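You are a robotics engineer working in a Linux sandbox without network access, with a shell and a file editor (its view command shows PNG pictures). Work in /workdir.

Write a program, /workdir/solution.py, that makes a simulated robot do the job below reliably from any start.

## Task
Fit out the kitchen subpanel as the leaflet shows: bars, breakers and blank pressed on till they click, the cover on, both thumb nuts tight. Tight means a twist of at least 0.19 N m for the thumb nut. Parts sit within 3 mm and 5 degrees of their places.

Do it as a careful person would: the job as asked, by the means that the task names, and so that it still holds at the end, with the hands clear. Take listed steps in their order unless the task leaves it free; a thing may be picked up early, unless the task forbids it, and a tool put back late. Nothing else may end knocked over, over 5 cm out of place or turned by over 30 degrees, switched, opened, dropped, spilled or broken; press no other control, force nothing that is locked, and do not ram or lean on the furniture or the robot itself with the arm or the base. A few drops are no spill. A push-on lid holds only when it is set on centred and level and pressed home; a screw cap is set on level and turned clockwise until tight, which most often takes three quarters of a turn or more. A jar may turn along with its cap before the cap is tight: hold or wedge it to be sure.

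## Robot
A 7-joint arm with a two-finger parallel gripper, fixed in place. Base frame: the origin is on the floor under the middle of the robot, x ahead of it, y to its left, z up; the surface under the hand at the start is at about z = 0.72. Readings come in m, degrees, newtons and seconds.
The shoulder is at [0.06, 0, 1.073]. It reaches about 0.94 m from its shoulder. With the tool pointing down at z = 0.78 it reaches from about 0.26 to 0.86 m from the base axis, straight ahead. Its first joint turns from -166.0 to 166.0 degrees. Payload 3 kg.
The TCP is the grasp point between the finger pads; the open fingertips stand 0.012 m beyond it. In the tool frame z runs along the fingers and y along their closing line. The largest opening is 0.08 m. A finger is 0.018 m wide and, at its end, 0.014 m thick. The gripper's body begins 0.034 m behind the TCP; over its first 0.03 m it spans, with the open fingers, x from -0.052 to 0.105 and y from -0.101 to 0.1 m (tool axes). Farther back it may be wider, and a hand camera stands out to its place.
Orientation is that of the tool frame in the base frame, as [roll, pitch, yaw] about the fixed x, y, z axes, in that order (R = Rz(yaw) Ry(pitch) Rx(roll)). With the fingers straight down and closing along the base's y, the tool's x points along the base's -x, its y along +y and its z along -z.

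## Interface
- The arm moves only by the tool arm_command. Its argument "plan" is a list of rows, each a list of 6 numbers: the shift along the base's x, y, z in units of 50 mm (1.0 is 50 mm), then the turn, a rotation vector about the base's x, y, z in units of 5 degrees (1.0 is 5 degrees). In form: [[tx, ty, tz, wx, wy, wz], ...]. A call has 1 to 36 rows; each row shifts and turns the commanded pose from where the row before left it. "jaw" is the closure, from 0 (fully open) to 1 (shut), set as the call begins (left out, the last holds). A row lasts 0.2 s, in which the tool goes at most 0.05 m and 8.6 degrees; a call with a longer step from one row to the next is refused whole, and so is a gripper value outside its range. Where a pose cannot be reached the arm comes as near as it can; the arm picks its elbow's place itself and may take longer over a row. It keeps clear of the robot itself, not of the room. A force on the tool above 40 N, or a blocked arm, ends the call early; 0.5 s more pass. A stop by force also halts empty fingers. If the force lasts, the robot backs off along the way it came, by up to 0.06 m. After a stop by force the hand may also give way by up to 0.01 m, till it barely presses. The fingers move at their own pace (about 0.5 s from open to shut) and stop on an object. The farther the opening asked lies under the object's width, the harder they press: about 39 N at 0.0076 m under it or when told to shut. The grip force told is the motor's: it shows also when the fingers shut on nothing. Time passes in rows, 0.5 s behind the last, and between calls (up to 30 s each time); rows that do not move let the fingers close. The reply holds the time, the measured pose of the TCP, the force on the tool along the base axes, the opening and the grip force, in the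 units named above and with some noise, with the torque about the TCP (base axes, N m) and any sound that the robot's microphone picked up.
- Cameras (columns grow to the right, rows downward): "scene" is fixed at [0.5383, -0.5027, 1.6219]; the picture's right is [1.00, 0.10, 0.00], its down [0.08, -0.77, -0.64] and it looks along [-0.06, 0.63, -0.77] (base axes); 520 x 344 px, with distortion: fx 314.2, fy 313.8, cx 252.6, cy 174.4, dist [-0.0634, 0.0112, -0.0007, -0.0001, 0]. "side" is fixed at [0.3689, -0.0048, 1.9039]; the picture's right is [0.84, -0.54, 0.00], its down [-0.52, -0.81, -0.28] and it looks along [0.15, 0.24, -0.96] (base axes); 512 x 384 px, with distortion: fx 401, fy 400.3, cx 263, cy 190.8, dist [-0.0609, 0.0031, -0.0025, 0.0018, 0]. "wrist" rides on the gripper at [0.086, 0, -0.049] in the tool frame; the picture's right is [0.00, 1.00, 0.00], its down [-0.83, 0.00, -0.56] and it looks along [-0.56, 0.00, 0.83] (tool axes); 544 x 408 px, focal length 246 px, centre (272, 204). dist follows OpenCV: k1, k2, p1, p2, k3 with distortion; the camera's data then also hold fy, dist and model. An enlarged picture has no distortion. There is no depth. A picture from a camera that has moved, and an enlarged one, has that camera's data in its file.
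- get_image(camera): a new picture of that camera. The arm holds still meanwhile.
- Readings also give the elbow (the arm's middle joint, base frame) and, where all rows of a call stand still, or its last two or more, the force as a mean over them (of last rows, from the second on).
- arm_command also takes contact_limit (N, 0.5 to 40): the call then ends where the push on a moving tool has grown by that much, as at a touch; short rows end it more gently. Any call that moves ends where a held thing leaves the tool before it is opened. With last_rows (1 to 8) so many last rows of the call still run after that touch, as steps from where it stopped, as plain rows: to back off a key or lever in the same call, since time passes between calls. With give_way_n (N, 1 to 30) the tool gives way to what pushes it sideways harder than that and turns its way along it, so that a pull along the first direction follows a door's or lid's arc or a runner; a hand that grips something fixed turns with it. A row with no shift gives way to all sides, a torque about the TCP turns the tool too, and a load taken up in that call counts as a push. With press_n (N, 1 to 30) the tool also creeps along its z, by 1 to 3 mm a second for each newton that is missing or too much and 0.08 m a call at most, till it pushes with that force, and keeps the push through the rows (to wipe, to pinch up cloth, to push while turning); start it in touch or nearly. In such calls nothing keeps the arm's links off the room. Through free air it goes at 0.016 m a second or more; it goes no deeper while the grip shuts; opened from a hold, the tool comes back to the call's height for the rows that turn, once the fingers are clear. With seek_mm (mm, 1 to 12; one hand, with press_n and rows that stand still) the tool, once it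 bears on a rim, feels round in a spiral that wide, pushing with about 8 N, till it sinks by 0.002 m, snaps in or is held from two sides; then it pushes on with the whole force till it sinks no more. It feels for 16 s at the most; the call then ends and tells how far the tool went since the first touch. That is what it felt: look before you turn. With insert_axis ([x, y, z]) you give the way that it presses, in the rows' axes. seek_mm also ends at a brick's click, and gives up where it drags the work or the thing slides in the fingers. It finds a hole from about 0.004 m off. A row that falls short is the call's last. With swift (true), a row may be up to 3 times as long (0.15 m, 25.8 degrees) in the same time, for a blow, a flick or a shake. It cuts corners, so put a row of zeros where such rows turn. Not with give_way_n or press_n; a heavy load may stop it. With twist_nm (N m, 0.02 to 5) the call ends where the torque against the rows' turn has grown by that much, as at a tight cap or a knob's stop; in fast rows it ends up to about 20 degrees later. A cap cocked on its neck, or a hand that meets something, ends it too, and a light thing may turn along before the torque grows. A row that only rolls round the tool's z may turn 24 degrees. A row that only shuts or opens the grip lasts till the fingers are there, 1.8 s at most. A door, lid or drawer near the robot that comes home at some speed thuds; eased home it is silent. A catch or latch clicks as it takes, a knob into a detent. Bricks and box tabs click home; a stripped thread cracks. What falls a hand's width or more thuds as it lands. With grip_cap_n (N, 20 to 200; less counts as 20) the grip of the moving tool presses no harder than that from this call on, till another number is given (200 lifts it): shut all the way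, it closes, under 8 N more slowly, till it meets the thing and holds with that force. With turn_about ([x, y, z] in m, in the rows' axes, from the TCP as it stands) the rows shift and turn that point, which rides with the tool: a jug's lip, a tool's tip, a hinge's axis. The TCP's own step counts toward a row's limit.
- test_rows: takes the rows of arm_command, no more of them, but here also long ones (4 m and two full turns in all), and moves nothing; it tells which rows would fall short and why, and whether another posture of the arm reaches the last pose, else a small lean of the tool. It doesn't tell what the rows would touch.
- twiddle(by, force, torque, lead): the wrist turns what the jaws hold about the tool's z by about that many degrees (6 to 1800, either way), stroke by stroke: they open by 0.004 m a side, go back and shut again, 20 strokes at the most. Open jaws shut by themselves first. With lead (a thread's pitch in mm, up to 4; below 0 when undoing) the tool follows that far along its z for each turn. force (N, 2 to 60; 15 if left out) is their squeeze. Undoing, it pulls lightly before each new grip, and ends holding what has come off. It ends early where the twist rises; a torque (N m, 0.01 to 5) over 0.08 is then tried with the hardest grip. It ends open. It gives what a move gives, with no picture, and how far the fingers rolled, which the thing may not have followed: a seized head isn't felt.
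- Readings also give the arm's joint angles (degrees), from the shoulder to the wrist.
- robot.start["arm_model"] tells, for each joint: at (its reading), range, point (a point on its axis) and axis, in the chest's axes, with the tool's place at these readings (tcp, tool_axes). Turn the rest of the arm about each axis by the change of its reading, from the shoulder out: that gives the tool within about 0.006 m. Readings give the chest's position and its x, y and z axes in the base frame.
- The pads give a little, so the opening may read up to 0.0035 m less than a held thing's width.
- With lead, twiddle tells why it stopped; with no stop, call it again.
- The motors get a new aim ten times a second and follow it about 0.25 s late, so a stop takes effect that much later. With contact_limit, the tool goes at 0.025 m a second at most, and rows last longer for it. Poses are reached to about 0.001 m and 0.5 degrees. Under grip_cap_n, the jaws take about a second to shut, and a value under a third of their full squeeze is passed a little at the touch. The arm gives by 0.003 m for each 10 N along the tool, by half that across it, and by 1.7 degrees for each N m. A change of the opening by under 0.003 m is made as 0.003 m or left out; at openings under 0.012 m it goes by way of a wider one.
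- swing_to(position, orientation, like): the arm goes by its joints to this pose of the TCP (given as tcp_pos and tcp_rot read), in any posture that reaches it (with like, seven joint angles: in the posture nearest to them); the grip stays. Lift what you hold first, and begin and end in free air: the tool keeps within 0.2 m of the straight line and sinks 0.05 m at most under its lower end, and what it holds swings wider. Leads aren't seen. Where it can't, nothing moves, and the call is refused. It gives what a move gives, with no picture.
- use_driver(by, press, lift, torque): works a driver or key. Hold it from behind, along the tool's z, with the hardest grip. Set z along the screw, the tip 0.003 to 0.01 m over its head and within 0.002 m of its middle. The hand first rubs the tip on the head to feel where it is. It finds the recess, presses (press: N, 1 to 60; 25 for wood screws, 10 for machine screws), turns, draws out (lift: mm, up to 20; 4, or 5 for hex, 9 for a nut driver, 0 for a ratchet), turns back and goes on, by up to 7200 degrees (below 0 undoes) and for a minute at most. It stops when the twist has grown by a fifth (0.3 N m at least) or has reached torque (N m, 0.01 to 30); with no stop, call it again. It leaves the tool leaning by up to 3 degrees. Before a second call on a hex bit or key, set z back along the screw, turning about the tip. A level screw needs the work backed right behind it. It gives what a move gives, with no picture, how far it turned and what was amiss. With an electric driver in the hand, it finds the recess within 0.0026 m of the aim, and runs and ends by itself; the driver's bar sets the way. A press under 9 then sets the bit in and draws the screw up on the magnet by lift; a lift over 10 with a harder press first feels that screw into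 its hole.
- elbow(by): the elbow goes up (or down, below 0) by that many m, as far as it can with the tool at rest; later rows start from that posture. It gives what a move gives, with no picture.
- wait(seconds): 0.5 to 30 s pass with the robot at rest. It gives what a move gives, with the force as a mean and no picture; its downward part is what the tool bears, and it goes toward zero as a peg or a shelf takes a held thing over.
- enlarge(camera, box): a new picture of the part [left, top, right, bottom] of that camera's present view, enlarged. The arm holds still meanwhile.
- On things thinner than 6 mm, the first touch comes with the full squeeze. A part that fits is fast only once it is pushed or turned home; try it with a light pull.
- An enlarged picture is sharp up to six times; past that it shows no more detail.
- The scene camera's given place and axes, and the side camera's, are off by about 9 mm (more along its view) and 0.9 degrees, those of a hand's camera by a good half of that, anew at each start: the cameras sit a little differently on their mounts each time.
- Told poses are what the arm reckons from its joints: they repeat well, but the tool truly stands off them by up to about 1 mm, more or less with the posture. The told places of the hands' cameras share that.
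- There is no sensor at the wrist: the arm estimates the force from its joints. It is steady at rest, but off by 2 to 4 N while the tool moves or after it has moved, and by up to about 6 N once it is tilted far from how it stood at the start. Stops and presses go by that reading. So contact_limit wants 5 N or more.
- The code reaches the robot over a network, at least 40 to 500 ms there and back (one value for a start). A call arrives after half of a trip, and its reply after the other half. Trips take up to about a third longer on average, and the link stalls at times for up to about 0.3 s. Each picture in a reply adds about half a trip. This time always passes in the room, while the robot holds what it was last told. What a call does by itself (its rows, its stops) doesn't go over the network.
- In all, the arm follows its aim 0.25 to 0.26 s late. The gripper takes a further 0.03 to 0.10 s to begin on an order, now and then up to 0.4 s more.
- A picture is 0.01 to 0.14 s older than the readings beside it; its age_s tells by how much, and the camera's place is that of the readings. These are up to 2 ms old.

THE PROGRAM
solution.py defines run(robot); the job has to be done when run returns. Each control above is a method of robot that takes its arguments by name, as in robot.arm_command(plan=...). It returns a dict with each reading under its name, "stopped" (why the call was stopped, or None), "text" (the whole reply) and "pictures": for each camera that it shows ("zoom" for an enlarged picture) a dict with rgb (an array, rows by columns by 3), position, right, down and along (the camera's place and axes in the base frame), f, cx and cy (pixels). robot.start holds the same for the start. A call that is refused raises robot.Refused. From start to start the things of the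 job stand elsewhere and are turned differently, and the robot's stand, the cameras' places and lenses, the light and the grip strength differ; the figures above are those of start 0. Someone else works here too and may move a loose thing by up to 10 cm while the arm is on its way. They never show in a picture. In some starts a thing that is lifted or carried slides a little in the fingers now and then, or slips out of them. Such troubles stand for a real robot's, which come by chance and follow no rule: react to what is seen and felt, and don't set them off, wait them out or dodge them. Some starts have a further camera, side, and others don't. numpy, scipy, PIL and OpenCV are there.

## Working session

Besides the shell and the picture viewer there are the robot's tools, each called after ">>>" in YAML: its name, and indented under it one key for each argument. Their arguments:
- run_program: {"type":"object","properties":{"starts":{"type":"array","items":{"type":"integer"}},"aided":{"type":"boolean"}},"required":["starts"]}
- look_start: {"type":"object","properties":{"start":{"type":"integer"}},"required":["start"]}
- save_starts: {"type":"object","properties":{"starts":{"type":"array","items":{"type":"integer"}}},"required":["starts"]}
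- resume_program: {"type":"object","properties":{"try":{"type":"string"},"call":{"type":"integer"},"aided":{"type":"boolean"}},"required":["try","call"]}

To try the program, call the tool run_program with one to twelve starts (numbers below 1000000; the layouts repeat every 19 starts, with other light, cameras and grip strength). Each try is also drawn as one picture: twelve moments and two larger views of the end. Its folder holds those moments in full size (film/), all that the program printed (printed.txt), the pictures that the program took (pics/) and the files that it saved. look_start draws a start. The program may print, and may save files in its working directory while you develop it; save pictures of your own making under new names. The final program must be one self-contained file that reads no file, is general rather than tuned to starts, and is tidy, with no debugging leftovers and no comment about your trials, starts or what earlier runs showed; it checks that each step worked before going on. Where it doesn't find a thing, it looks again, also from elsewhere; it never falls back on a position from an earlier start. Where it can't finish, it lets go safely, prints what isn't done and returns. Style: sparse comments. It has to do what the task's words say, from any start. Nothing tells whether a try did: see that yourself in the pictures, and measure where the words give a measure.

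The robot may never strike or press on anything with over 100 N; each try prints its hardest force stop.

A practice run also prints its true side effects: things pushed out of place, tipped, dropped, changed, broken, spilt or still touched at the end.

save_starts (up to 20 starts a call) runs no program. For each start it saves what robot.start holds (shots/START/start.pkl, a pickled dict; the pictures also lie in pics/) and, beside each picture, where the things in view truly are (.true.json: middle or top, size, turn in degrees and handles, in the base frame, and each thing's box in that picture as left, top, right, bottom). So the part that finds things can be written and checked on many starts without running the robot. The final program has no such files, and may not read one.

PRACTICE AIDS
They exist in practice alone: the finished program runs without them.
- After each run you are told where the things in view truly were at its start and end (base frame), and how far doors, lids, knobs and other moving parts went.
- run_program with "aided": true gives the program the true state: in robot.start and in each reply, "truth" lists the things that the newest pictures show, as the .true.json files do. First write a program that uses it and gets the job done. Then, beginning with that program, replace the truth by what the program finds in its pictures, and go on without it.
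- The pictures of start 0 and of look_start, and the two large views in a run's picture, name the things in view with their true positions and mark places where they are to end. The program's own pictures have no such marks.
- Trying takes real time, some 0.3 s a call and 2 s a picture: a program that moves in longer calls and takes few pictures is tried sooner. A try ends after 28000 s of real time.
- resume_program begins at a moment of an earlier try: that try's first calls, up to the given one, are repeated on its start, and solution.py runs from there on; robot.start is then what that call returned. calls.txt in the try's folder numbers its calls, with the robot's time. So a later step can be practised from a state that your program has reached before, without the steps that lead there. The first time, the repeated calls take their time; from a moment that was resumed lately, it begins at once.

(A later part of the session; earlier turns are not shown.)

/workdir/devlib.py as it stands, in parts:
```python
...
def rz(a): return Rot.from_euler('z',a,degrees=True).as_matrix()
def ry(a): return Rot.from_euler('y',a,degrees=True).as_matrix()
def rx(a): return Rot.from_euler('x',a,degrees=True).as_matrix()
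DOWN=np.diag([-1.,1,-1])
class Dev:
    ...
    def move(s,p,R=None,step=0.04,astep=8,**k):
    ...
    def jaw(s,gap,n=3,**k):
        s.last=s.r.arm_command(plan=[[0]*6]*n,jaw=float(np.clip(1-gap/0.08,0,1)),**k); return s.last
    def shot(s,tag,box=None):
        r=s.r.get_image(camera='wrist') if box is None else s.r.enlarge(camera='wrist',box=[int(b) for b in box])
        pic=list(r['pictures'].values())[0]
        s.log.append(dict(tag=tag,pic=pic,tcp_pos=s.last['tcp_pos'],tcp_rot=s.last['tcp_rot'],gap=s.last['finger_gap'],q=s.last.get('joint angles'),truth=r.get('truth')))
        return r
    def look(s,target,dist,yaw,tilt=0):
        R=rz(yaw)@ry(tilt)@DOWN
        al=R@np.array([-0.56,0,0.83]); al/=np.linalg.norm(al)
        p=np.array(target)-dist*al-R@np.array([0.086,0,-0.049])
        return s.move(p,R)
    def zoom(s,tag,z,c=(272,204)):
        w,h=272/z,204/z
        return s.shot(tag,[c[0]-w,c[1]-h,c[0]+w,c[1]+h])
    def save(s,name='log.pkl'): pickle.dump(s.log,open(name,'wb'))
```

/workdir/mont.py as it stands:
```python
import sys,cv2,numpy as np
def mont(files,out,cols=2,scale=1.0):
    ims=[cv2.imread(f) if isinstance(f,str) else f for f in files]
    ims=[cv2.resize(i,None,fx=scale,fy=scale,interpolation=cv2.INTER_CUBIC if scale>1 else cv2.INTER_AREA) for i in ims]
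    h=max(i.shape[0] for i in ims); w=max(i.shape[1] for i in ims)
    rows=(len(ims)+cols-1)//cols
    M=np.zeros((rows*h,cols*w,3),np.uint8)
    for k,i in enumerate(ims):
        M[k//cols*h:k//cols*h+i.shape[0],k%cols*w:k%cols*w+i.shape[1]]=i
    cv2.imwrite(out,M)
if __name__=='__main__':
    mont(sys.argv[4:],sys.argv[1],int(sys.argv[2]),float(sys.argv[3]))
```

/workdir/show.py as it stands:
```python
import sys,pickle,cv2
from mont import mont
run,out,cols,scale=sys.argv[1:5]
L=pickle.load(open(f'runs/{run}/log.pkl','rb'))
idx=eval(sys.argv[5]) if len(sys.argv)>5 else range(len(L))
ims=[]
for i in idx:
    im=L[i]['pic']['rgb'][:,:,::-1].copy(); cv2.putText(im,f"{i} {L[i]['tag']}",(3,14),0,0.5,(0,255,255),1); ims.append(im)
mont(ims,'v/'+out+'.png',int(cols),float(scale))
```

View /workdir/v/a.png

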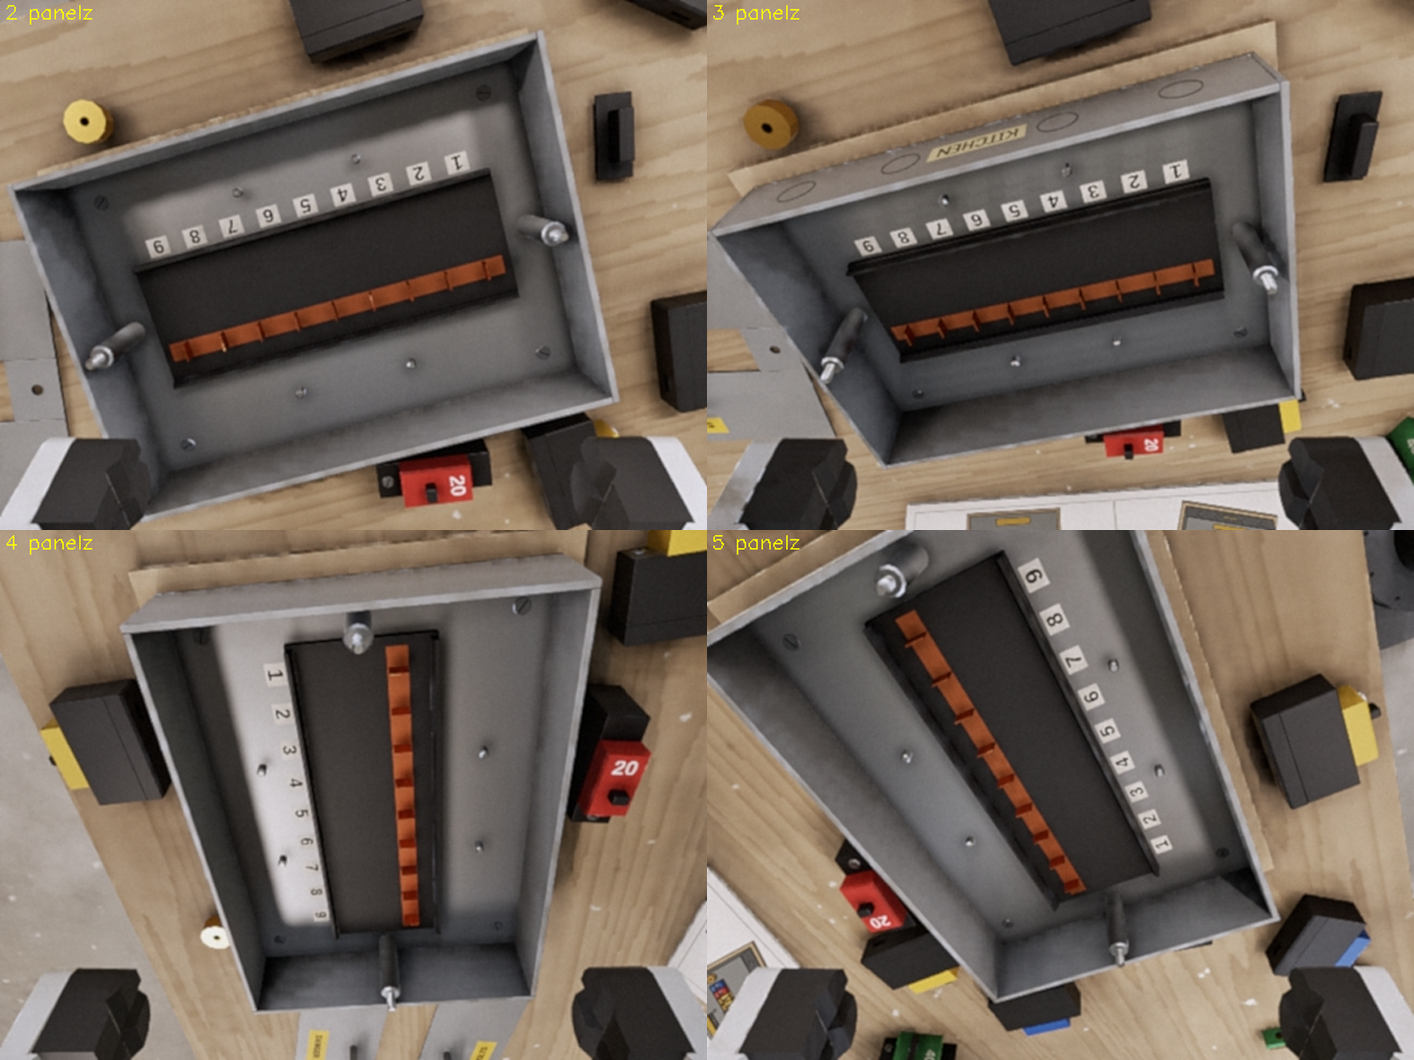

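View /workdir/v/b.png

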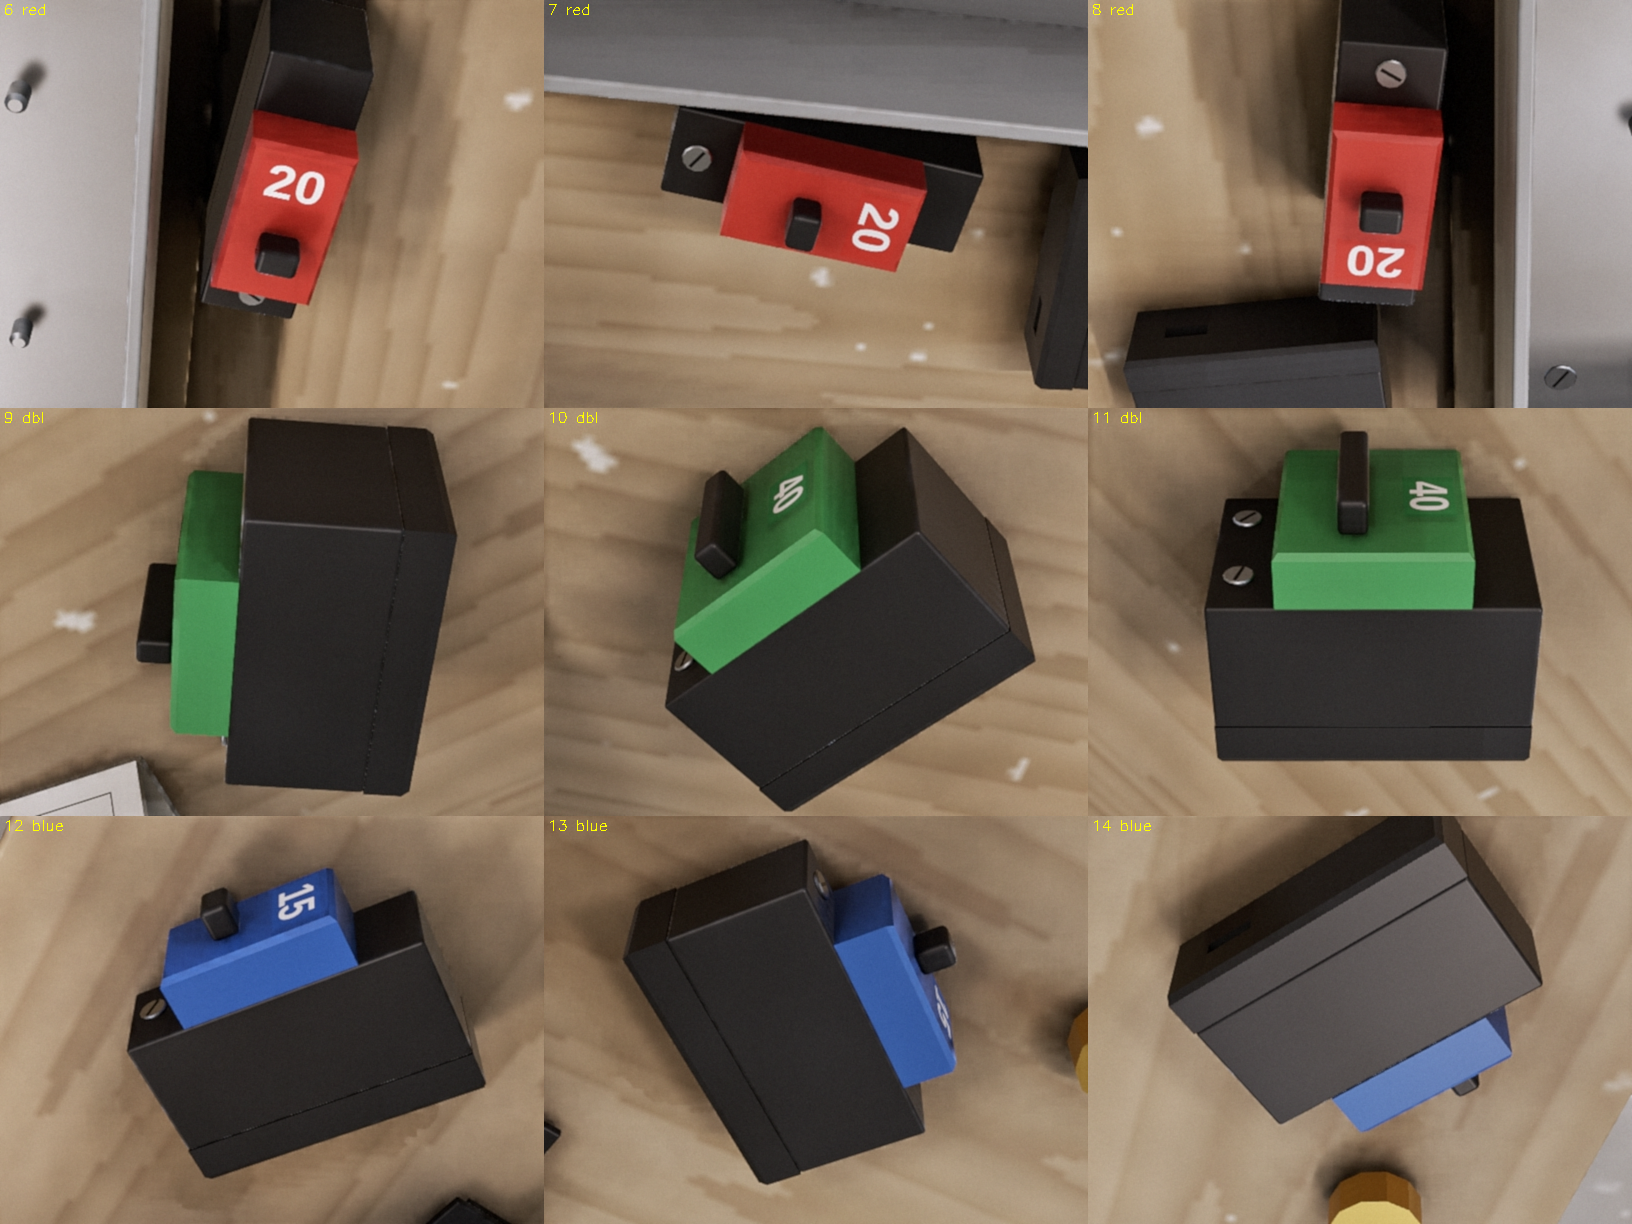

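View /workdir/v/c.png

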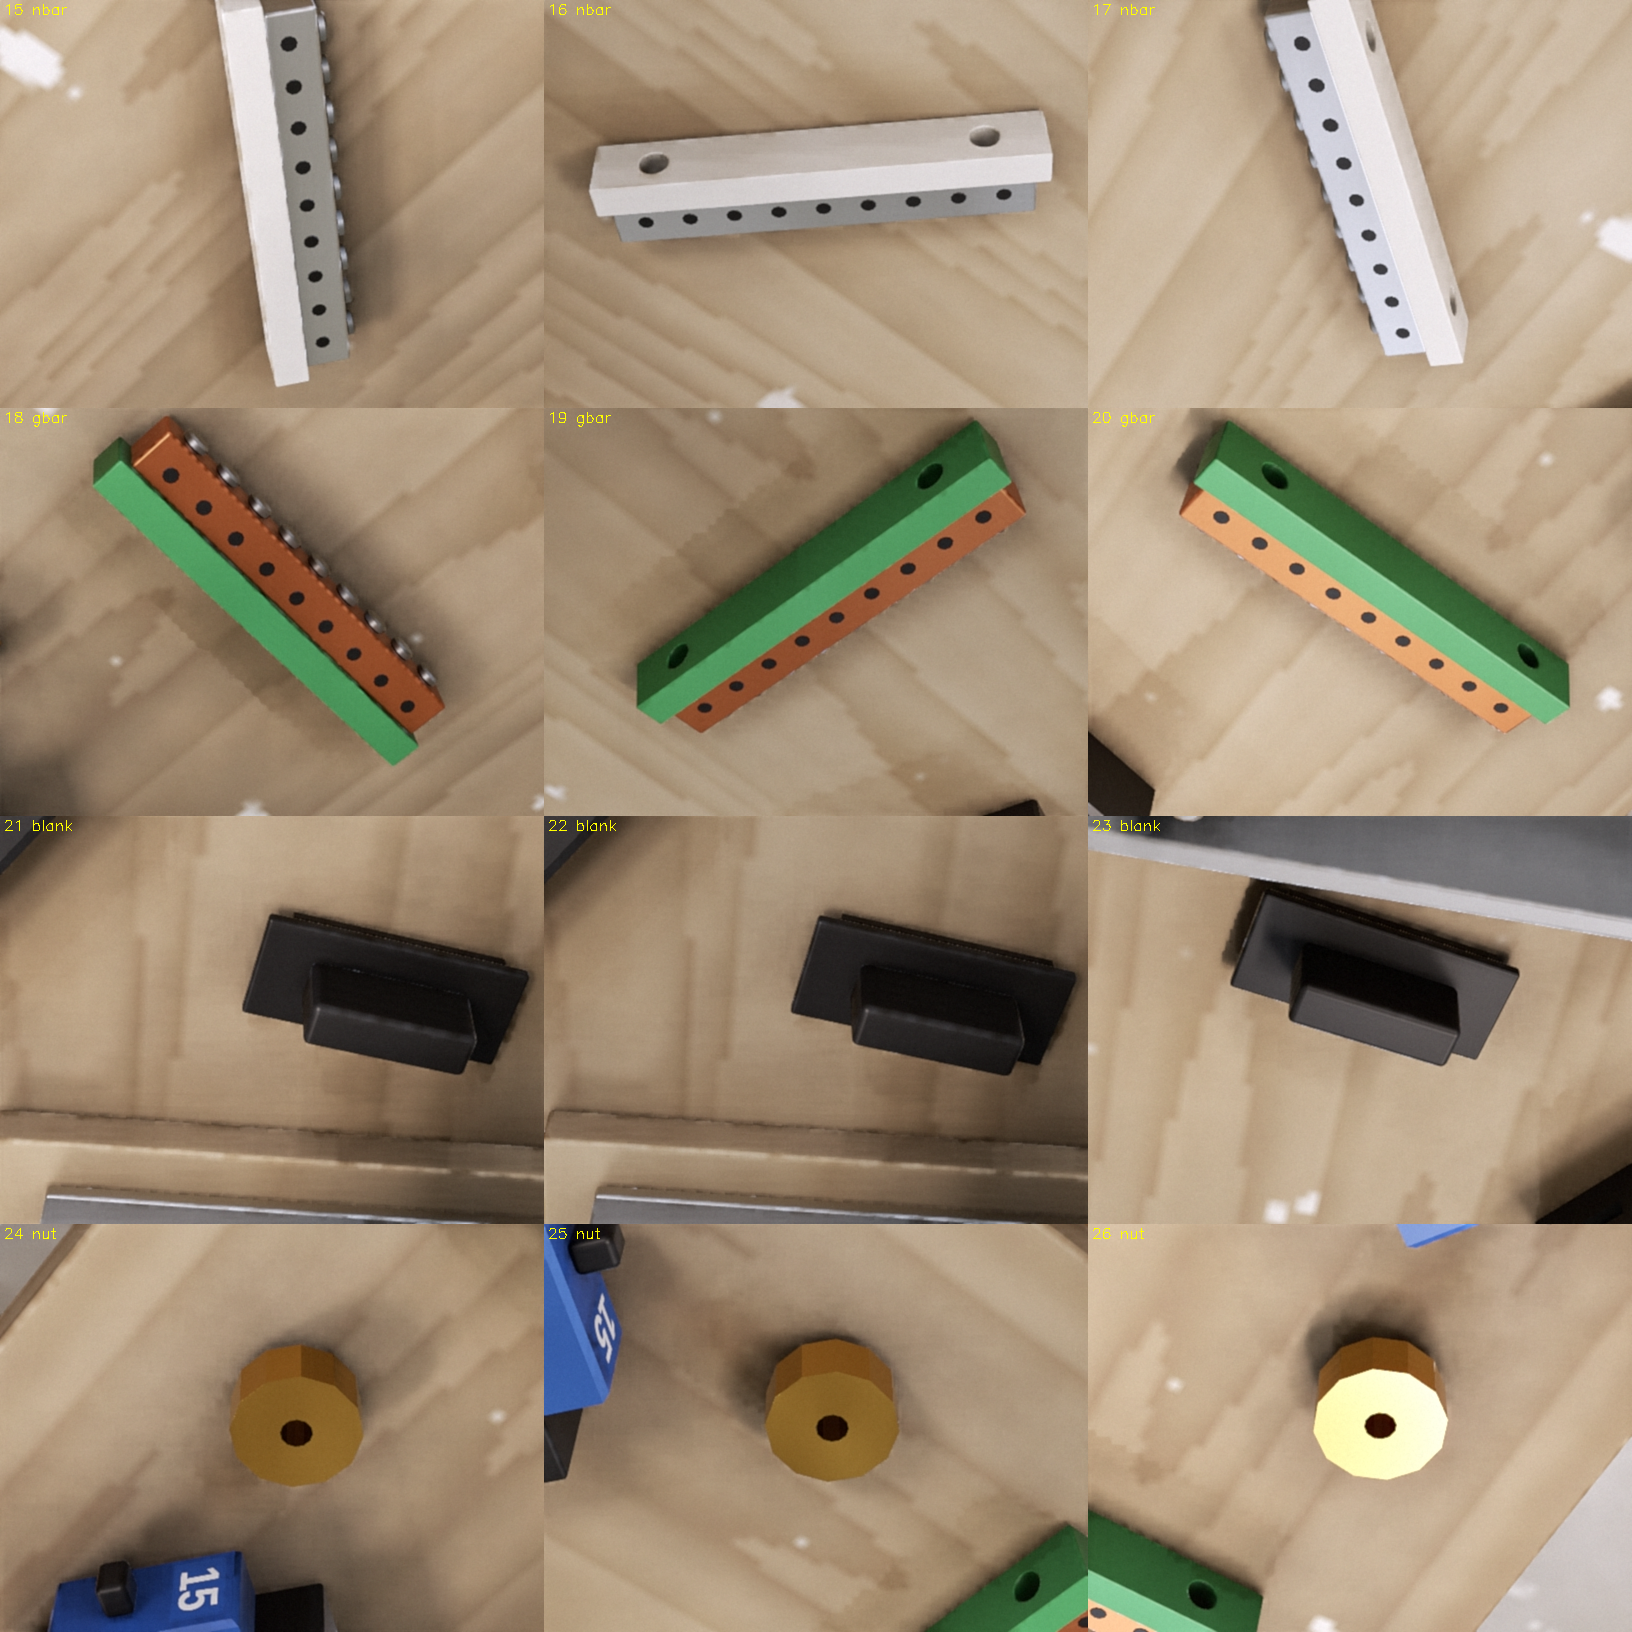

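```bash
cd /workdir; cat > tri.py <<'E'
import pickle,numpy as np
from scipy.optimize import least_squares
from scipy.spatial.transform import Rotation as Rot
L=pickle.load(open('runs/004_start0/log.pkl','rb'))
for i in (2,3): print({k:v for k,v in L[i]['pic'].items() if k!='rgb'},L[i]['tcp_pos'],L[i]['tcp_rot'])
off={2:(0,0),3:(707,0),4:(0,530),5:(707,530)}
P={'c9f':{2:(10,188),3:(711,233),4:(256,1011)},
'c1f':{2:(540,32),3:(1289,83),4:(122,628),5:(1279,918)},
'c1b':{2:(618,402),3:(1301,399),4:(601,586),5:(996,1002)},
'c9b':{2:(143,521),3:(885,467),4:(535,997)},
'l1':{2:(456,162),3:(1175,171),4:(274,673),5:(1161,845)},
'l9':{2:(157,246),3:(867,245),4:(321,915),5:(1033,575)},
'l5':{2:(305,204),3:(1014,210),4:(301,813),5:(1106,731)},
'stud1':{2:(566,236),3:(1272,289),4:(357,648),5:(1120,962)},
'stud9':{2:(88,364),3:(824,380),4:(392,1007),5:(881,590)},
'pinf1':{2:(356,159),3:(1067,173),4:(261,772),5:(1160,773)},
'pinf2':{2:(237,193),3:(945,203),4:(281,863),5:(1114,667)},
'pinb1':{2:(411,365),3:(1117,344),4:(484,754),5:(969,843)},
'pinb2':{2:(301,394),3:(1015,364),4:(480,849),5:(906,759)},
'scr1f':{2:(484,92),5:(1222,853)},
'scr1b':{2:(543,352),3:(1240,331),4:(522,606),5:(1008,923)},
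'scr9b':{2:(188,444),3:(918,394),4:(498,926),5:(791,641)},
'k1f':{2:(490,170),3:(1210,179),4:(285,646),5:(1157,875)},
'k9f':{2:(134,268),3:(847,268),4:(331,937),5:(1003,551)},
'k1b':{2:(519,296),3:(1223,297),4:(438,633),5:(1056,909)},
'k9b':{2:(174,387),3:(902,360),4:(438,933),5:(864,626)},
'cu1':{2:(504,264),3:(1213,267),4:(396,646),5:(1076,891)},
'cu9':{2:(171,354),3:(895,334),4:(411,926),5:(904,615)},
'bd1f':{3:(1275,21),4:(129,572),5:(1275,868)},
}
names=list(P)
def res(x):
    r=[]
    for k,n in enumerate(names):
        X=x[6+3*k:9+3*k]
        for i,uv in P[n].items():
            p=L[i]['pic']; R=np.c_[p['right'],p['down'],p['along']]
            c=p['position']+R@x[:3]; R=R@Rot.from_rotvec(x[3:6]).as_matrix()
            v=R.T@(X-c); u=(np.array(uv)-off[i])/1.3
            r+=list(p['f']*v[:2]/v[2]+[p['cx'],p['cy']]-u)
    return np.r_[r,x[:3]/0.005,x[3:6]/0.01]
x=least_squares(res,np.r_[np.zeros(6),np.tile([0.52,0.27,0.75],len(names))],loss='soft_l1').x
print(x[:6],np.std(res(x)))
X={n:x[6+3*k:9+3*k] for k,n in enumerate(names)}
c=np.mean([X[n] for n in('c9f','c1f','c1b','c9b')],0); e=X['c9f']-X['c1f']+X['c9b']-X['c1b']; a=np.arctan2(e[1],e[0]); print(c,np.degrees(a))
R=Rot.from_euler('z',a).as_matrix()
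for n in names: print(n,(1000*R.T@(X[n]-[c[0],c[1],0.72])).round(1))
E
python3 tri.py
cat > exp2.py <<'E'
def run(robot):
    d=Dev(robot)
    sc=robot.start['pictures']['scene']
    def sshot(tag,p,half,cam='scene'):
        sc=robot.start['pictures'][cam]
        v=np.array(p)-sc['position']; z=v@sc['along']; u=sc['cx']+sc['f']*(v@sc['right'])/z; w=sc['cy']+sc['f']*(v@sc['down'])/z; h=sc['f']*half/z
        r=robot.enlarge(camera=cam,box=[int(u-h*1.5),int(w-h),int(u+h*1.5),int(w+h)])
        d.log.append(dict(tag=tag,pic=r['pictures']['zoom'],tcp_pos=d.last['tcp_pos'],tcp_rot=d.last['tcp_rot'],gap=d.last['finger_gap'],q=d.last['joint angles']))
    d.move([0.45,0.2,1.1])
    d.look([0.798,0.002,0.73],0.40,0,15); d.zoom('cover',1.8)
    d.look([0.798,0.002,0.73],0.36,40,0); d.zoom('cover',1.8)
    d.look([0.798,0.002,0.73],0.36,-50,0); d.zoom('cover',1.8)
    P=np.array([0.5,-0.05,1.05])
    for yaw in (90,0,180-45):
        R=rz(0)@rx(40)@rz(yaw if yaw<100 else -90)@DOWN
        d.move(P,R)
        sshot('hand',P-R[:,2]*0.1,0.17); sshot('fing',P-R[:,2]*0.03,0.06)
        print(d.last['text'])
    d.jaw(0.0,5); sshot('fing',P-R[:,2]*0.03,0.06); d.shot('closed'); print(d.last['text'])
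    d.jaw(0.04,5); d.shot('half'); print(d.last['finger_gap'])
    print(robot.test_rows(plan=[[10,0,0,0,0,0]]))
    r=robot.swing_to(position=[0.5,0.1,1.0],orientation=[180,0,90]); print(r['text'])
    r=robot.swing_to(position=[0.5,0.1,1.0],orientation=[180,0,90],like=[60,20,-50,110,0,60,-60]); print(r['text'])
    d.save()
E
cat devlib.py exp2.py > solution.py
```

```text
{'position': array([0.471 , 0.2423, 1.0939]), 'right': array([-0.4951,  0.8689,  0.0009]), 'down': array([0.8577, 0.4885, 0.1599]), 'along': array([ 0.1385,  0.0799, -0.9872]), 'f': 417.8, 'cx': 272.0, 'cy': 204.0, 'age_s': 0.02} [0.5211, 0.2706, 1.0146] [179.8, -24.9, -150.1]
{'position': array([0.3456, 0.1697, 1.0371]), 'right': array([-0.4993,  0.8664, -0.0059]), 'down': array([0.7175, 0.4173, 0.5577]), 'along': array([ 0.4857,  0.2742, -0.8301]), 'f': 417.8, 'cx': 272.0, 'cy': 204.0, 'age_s': 0.025} [0.4199, 0.2123, 0.9892] [-179.6, -0.2, -150.0]
[-6.50550773e-04 -4.42562427e-06  2.40202488e-04 -1.22859833e-02
 -6.64398990e-03 -4.10361353e-03] 0.7809198043273832
[0.54406195 0.26105638 0.78571184] -44.41787198699112
c9f [ 152.9 -108.1   64.6]
c1f [-152.7 -108.4   65.6]
c1b [-151.6  108.4   67.4]
c9b [151.4 108.1  65.3]
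l1 [-102.5  -52.2   13.2]
l9 [103.6 -52.6  13.8]
l5 [  0.5 -52.4  13.6]
stud1 [-1.372e+02  1.000e-01  7.690e+01]
stud9 [138.   -0.7  78.4]
pinf1 [-39.7 -71.7  20.2]
pinf2 [ 39.8 -72.1  19.9]
pinb1 [-38.7  71.8  18.3]
pinb2 [39.9 71.4 19.6]
scr1f [-129.4  -89.7   13.8]
scr1b [-128.6   89.4   12.8]
scr9b [130.7  89.5  12.6]
k1f [-120.8  -42.1   19.2]
k9f [121.2 -44.4  21.1]
k1b [-119.7   42.7   23.7]
k9b [121.   41.1  24. ]
cu1 [-115.    20.2   19.3]
cu9 [116.3  19.5  20. ]
bd1f [-165.7 -121.     9. ]
```

>>> run_program:
  starts: [0]

```text
start 0: the program ran to its end; ended at 30 s after 24 calls; force stops 0; side effects: none; picture: runs/005_start0/film.png
truly, at the start (base frame, m): subpanel cover middle [0.798, 0.002, 0.737], turned -57.0 degrees; neutral bar middle [0.277, 0.646, 0.728], turned -178.0 degrees; ground bar middle [0.174, 0.471, 0.728], turned -140.0 degrees; double breaker middle [0.545, 0.647, 0.745], turned -55.0 degrees; red breaker middle [0.62, 0.386, 0.754], turned 37.0 degrees; blue breaker middle [0.455, 0.519, 0.732], turned 157.0 degrees; yellow breaker middle [0.375, 0.183, 0.732], turned -106.0 degrees; yellow breaker middle [0.573, 0.489, 0.732], turned 165.0 degrees; red breaker middle [0.133, 0.593, 0.732], turned 142.0 degrees; blue breaker middle [0.256, 0.349, 0.732], turned -147.0 degrees; thumb nut middle [0.188, 0.385, 0.728], turned 110.0 degrees; thumb nut middle [0.53, 0.075, 0.728], turned -146.0 degrees; filler blank middle [0.368, 0.381, 0.732], turned 126.0 degrees
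truly, at the end (base frame, m): subpanel cover middle [0.798, 0.002, 0.737], turned -57.0 degrees; neutral bar middle [0.277, 0.646, 0.728], turned -178.0 degrees; ground bar middle [0.174, 0.471, 0.728], turned -140.0 degrees; double breaker middle [0.545, 0.647, 0.745], turned -55.0 degrees; red breaker middle [0.62, 0.386, 0.754], turned 37.0 degrees; blue breaker middle [0.455, 0.519, 0.732], turned 157.0 degrees; yellow breaker middle [0.375, 0.183, 0.732], turned -106.0 degrees; yellow breaker middle [0.573, 0.489, 0.732], turned 165.0 degrees; red breaker middle [0.133, 0.593, 0.732], turned 142.0 degrees; blue breaker middle [0.256, 0.349, 0.732], turned -147.0 degrees; thumb nut middle [0.188, 0.385, 0.728], turned 110.0 degrees; thumb nut middle [0.53, 0.075, 0.728], turned -146.0 degrees; filler blank middle [0.368, 0.381, 0.732], turned 126.0 degrees
's z of: [240.0, -150.0]
chest position: [-0.0001, -0.0001, 1.0729]
chest axes: [[1.0, 0.0, 0.0], [0.0, 1.0, 0.0], [0.0, 0.0, 1.0]]
t: 17.3
tcp_pos: [0.5006, -0.0504, 1.0501]
tcp_rot: [139.8, -0.1, 179.9]
wrist_force: [-0.1, -0.9, 0.9]
wrist_torque: [-0.1, 0.02, 0.0]
finger_gap: 0.08
grip_force: 0.0
joint angles: [16.6, -10.4, -36.1, 134.1, 33.5, 72.1, -33.9]
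elbow: [0.082, -0.044, 1.3961]
joints allow a turn about the tool's z of: [150.0, -240.0]
chest position: [-0.0001, -0.0001, 1.0729]
chest axes: [[1.0, 0.0, 0.0], [0.0, 1.0, 0.0], [0.0, 0.0, 1.0]]
t: 20.6
tcp_pos: [0.4991, -0.0504, 1.0501]
tcp_rot: [-179.9, -40.2, 90.0]
wrist_force: [1.2, -1.0, 1.7]
wrist_torque: [-0.05, 0.19, 0.2]
finger_gap: 0.08
grip_force: 0.0
joint angles: [9.1, -9.8, -29.0, 134.1, 34.6, 72.8, 55.1]
elbow: [0.084, -0.0371, 1.3971]
joints allow a turn about the tool's z of: [60.0, -330.0]
chest position: [-0.0001, -0.0001, 1.0729]
chest axes: [[1.0, 0.0, 0.0], [0.0, 1.0, 0.0], [0.0, 0.0, 1.0]]
t: 23.0
tcp_pos: [0.4991, -0.0504, 1.0502]
tcp_rot: [179.9, -40.2, 90.2]
wrist_force: [1.3, -1.1, 1.8]
mean force: [1.31, -1.13, 1.83]
wrist_torque: [-0.09, 0.13, 0.17]
finger_gap: 0.0
grip_force: 30.0
joint angles: [9.1, -9.8, -29.1, 134.1, 34.6, 72.9, 54.9]
elbow: [0.084, -0.0371, 1.3971]
joints allow a turn about the tool's z of: [60.0, -330.0]
chest position: [-0.0001, -0.0001, 1.0729]
chest axes: [[1.0, 0.0, 0.0], [0.0, 1.0, 0.0], [0.0, 0.0, 1.0]]
0.04
{'stopped': None, 'text': 'would fall short: row 1 (row 1: the arm is stretched; short by 0.17 m and 0.0 degrees; no clear posture reaches the last pose from here)', 'would fall short': 'row 1 (row 1: the arm is stretched; short by 0.17 m and 0.0 degrees; no clear posture reaches the last pose from here)', 'pictures': {}}
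t: 28.3
tcp_pos: [0.5001, 0.1003, 1.0]
tcp_rot: [-180.0, 0.0, 89.8]
wrist_force: [1.3, 0.7, 0.2]
wrist_torque: [-0.01, 0.15, 0.1]
finger_gap: 0.04
grip_force: 0.1
joint angles: [-27.4, -14.3, 39.9, 142.2, 12.0, 49.5, 94.0]
elbow: [0.0698, 0.0551, 1.3949]
chest position: [-0.0001, 0.0, 1.0729]
chest axes: [[1.0, 0.0001, 0.0], [-0.0001, 1.0, 0.0], [0.0, 0.0, 1.0]]
t: 30.2
tcp_pos: [0.5005, 0.0999, 1.0003]
tcp_rot: [179.9, -0.1, 90.2]
wrist_force: [0.5, 1.3, 0.7]
wrist_torque: [-0.12, 0.11, 0.05]
finger_gap: 0.04
grip_force: 0.0
joint angles: [-68.0, -47.8, 74.7, 138.4, 50.5, 68.1, 65.4]
elbow: [0.0519, 0.2329, 1.301]
chest position: [-0.0001, -0.0001, 1.0729]
chest axes: [[1.0, 0.0, 0.0], [0.0, 1.0, 0.0], [0.0, 0.0, 1.0]]
```

```bash
cd /workdir; python3 show.py 005_start0 a 3 1 "[0,1,2,3,4,5,6,7,8,9,10,11]"
```

```text
(no output)
```

View /workdir/v/a.png

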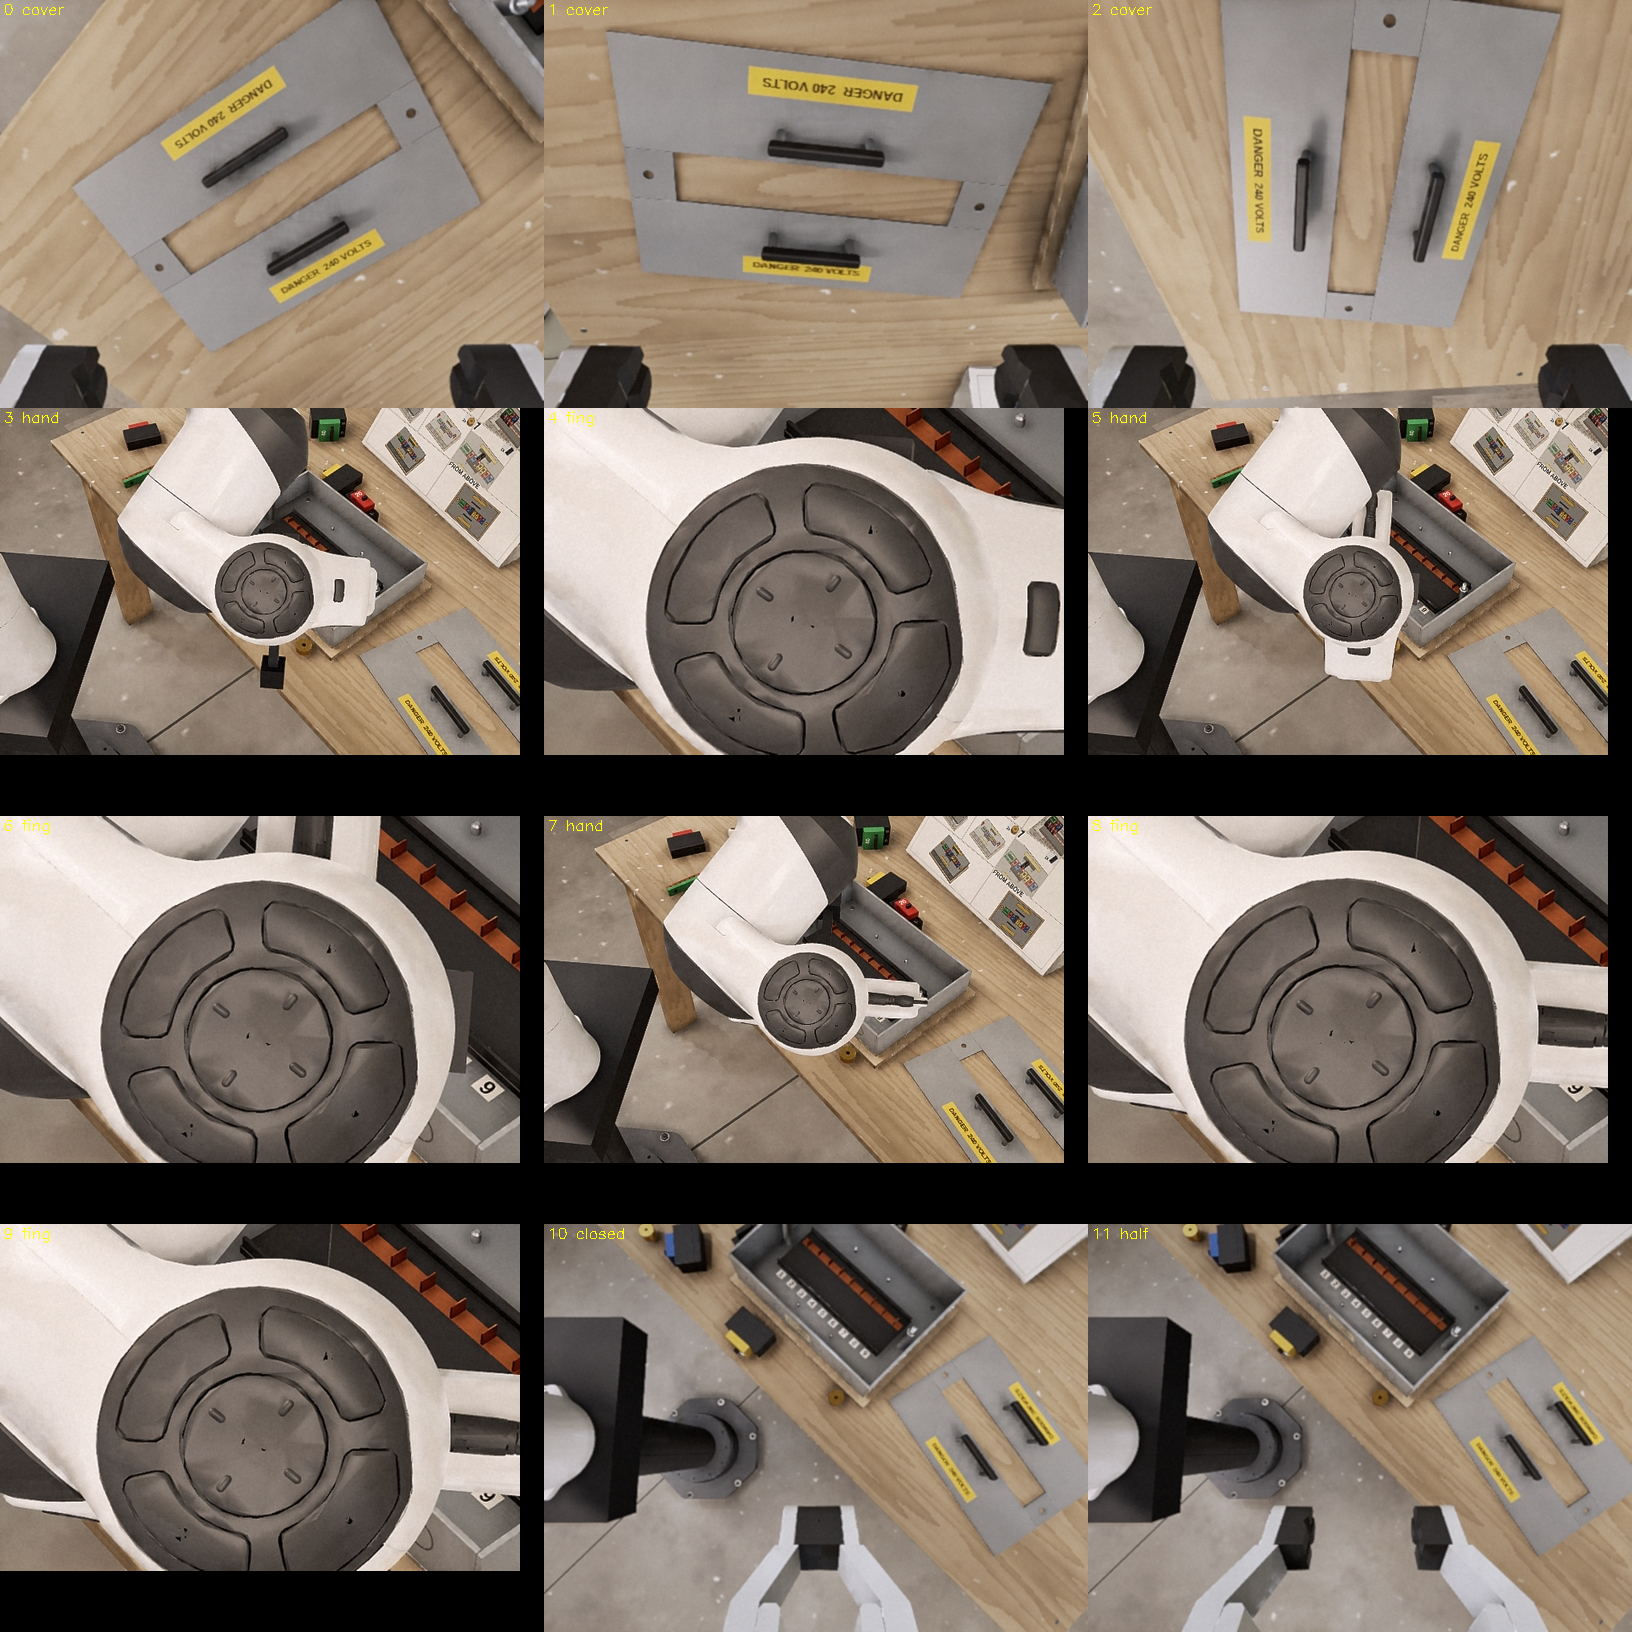

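```bash
cd /workdir; cat > exp2.py <<'E'
def run(robot):
    d=Dev(robot)
    def sshot(tag,p,half,cam='scene'):
        sc=robot.start['pictures'][cam]
        v=np.array(p)-sc['position']; z=v@sc['along']; u=sc['cx']+sc['f']*(v@sc['right'])/z; w=sc['cy']+sc['f']*(v@sc['down'])/z; h=sc['f']*half/z
        r=robot.enlarge(camera=cam,box=[int(u-h*1.5),int(w-h),int(u+h*1.5),int(w+h)])
        d.log.append(dict(tag=tag,pic=r['pictures']['zoom'],tcp_pos=d.last['tcp_pos'],tcp_rot=d.last['tcp_rot'],gap=d.last['finger_gap'],q=d.last['joint angles']))
    sc=robot.start['pictures']['scene']
    d.move([0.45,0.2,1.1])
    P=np.array([0.5,-0.1,1.05])
    v=P+[0,0,0.03]-sc['position']; el=np.degrees(np.arctan2(-v[2],v[1])); print(el)
    for yaw in (90,0):
        R=rx(-el)@rz(yaw)@DOWN
        d.move(P,R)
        sshot('hand',P-R[:,2]*0.13,0.19); sshot('fing',P-R[:,2]*0.045,0.075)
    d.jaw(0.0,5)
    R=rx(-el)@rz(90)@DOWN; d.move(P,R); sshot('fing',P-R[:,2]*0.03,0.06)
    d.move([0.45,0.2,1.1],DOWN)
    d.jaw(0.08)
    d.move([0.45,0.3,1.15],rz(45)@ry(-15)@DOWN); d.shot('leaf')
    d.move([0.3,0.6,1.15],rz(0)@ry(-15)@DOWN); d.shot('leaf')
    d.move([0.65,0.1,1.15],rz(80)@ry(-15)@DOWN); d.shot('leaf')
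    d.save()
E
cat devlib.py exp2.py > solution.py
```

```text
(no output)
```

>>> run_program:
  starts: [0]

```text
start 0: the program ran to its end; ended at 29 s after 18 calls; force stops 0; side effects: none; picture: runs/006_start0/film.png
truly, at the start (base frame, m): subpanel cover middle [0.798, 0.002, 0.737], turned -57.0 degrees; neutral bar middle [0.277, 0.646, 0.728], turned -178.0 degrees; ground bar middle [0.174, 0.471, 0.728], turned -140.0 degrees; double breaker middle [0.545, 0.647, 0.745], turned -55.0 degrees; red breaker middle [0.62, 0.386, 0.754], turned 37.0 degrees; blue breaker middle [0.455, 0.519, 0.732], turned 157.0 degrees; yellow breaker middle [0.375, 0.183, 0.732], turned -106.0 degrees; yellow breaker middle [0.573, 0.489, 0.732], turned 165.0 degrees; red breaker middle [0.133, 0.593, 0.732], turned 142.0 degrees; blue breaker middle [0.256, 0.349, 0.732], turned -147.0 degrees; thumb nut middle [0.188, 0.385, 0.728], turned 110.0 degrees; thumb nut middle [0.53, 0.075, 0.728], turned -146.0 degrees; filler blank middle [0.368, 0.381, 0.732], turned 126.0 degrees
truly, at the end (base frame, m): subpanel cover middle [0.798, 0.002, 0.737], turned -57.0 degrees; neutral bar middle [0.277, 0.646, 0.728], turned -178.0 degrees; ground bar middle [0.174, 0.471, 0.728], turned -140.0 degrees; double breaker middle [0.545, 0.647, 0.745], turned -55.0 degrees; red breaker middle [0.62, 0.386, 0.754], turned 37.0 degrees; blue breaker middle [0.455, 0.519, 0.732], turned 157.0 degrees; yellow breaker middle [0.375, 0.183, 0.732], turned -106.0 degrees; yellow breaker middle [0.573, 0.489, 0.732], turned 165.0 degrees; red breaker middle [0.133, 0.593, 0.732], turned 142.0 degrees; blue breaker middle [0.256, 0.349, 0.732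], turned -147.0 degrees; thumb nut middle [0.188, 0.385, 0.728], turned 110.0 degrees; thumb nut middle [0.53, 0.075, 0.728], turned -146.0 degrees; filler blank middle [0.368, 0.381, 0.732], turned 126.0 degrees
53.38299851515705
```

```bash
cd /workdir; python3 show.py 006_start0 a 3 1.1 "range(8)"
```

```text
(no output)
```

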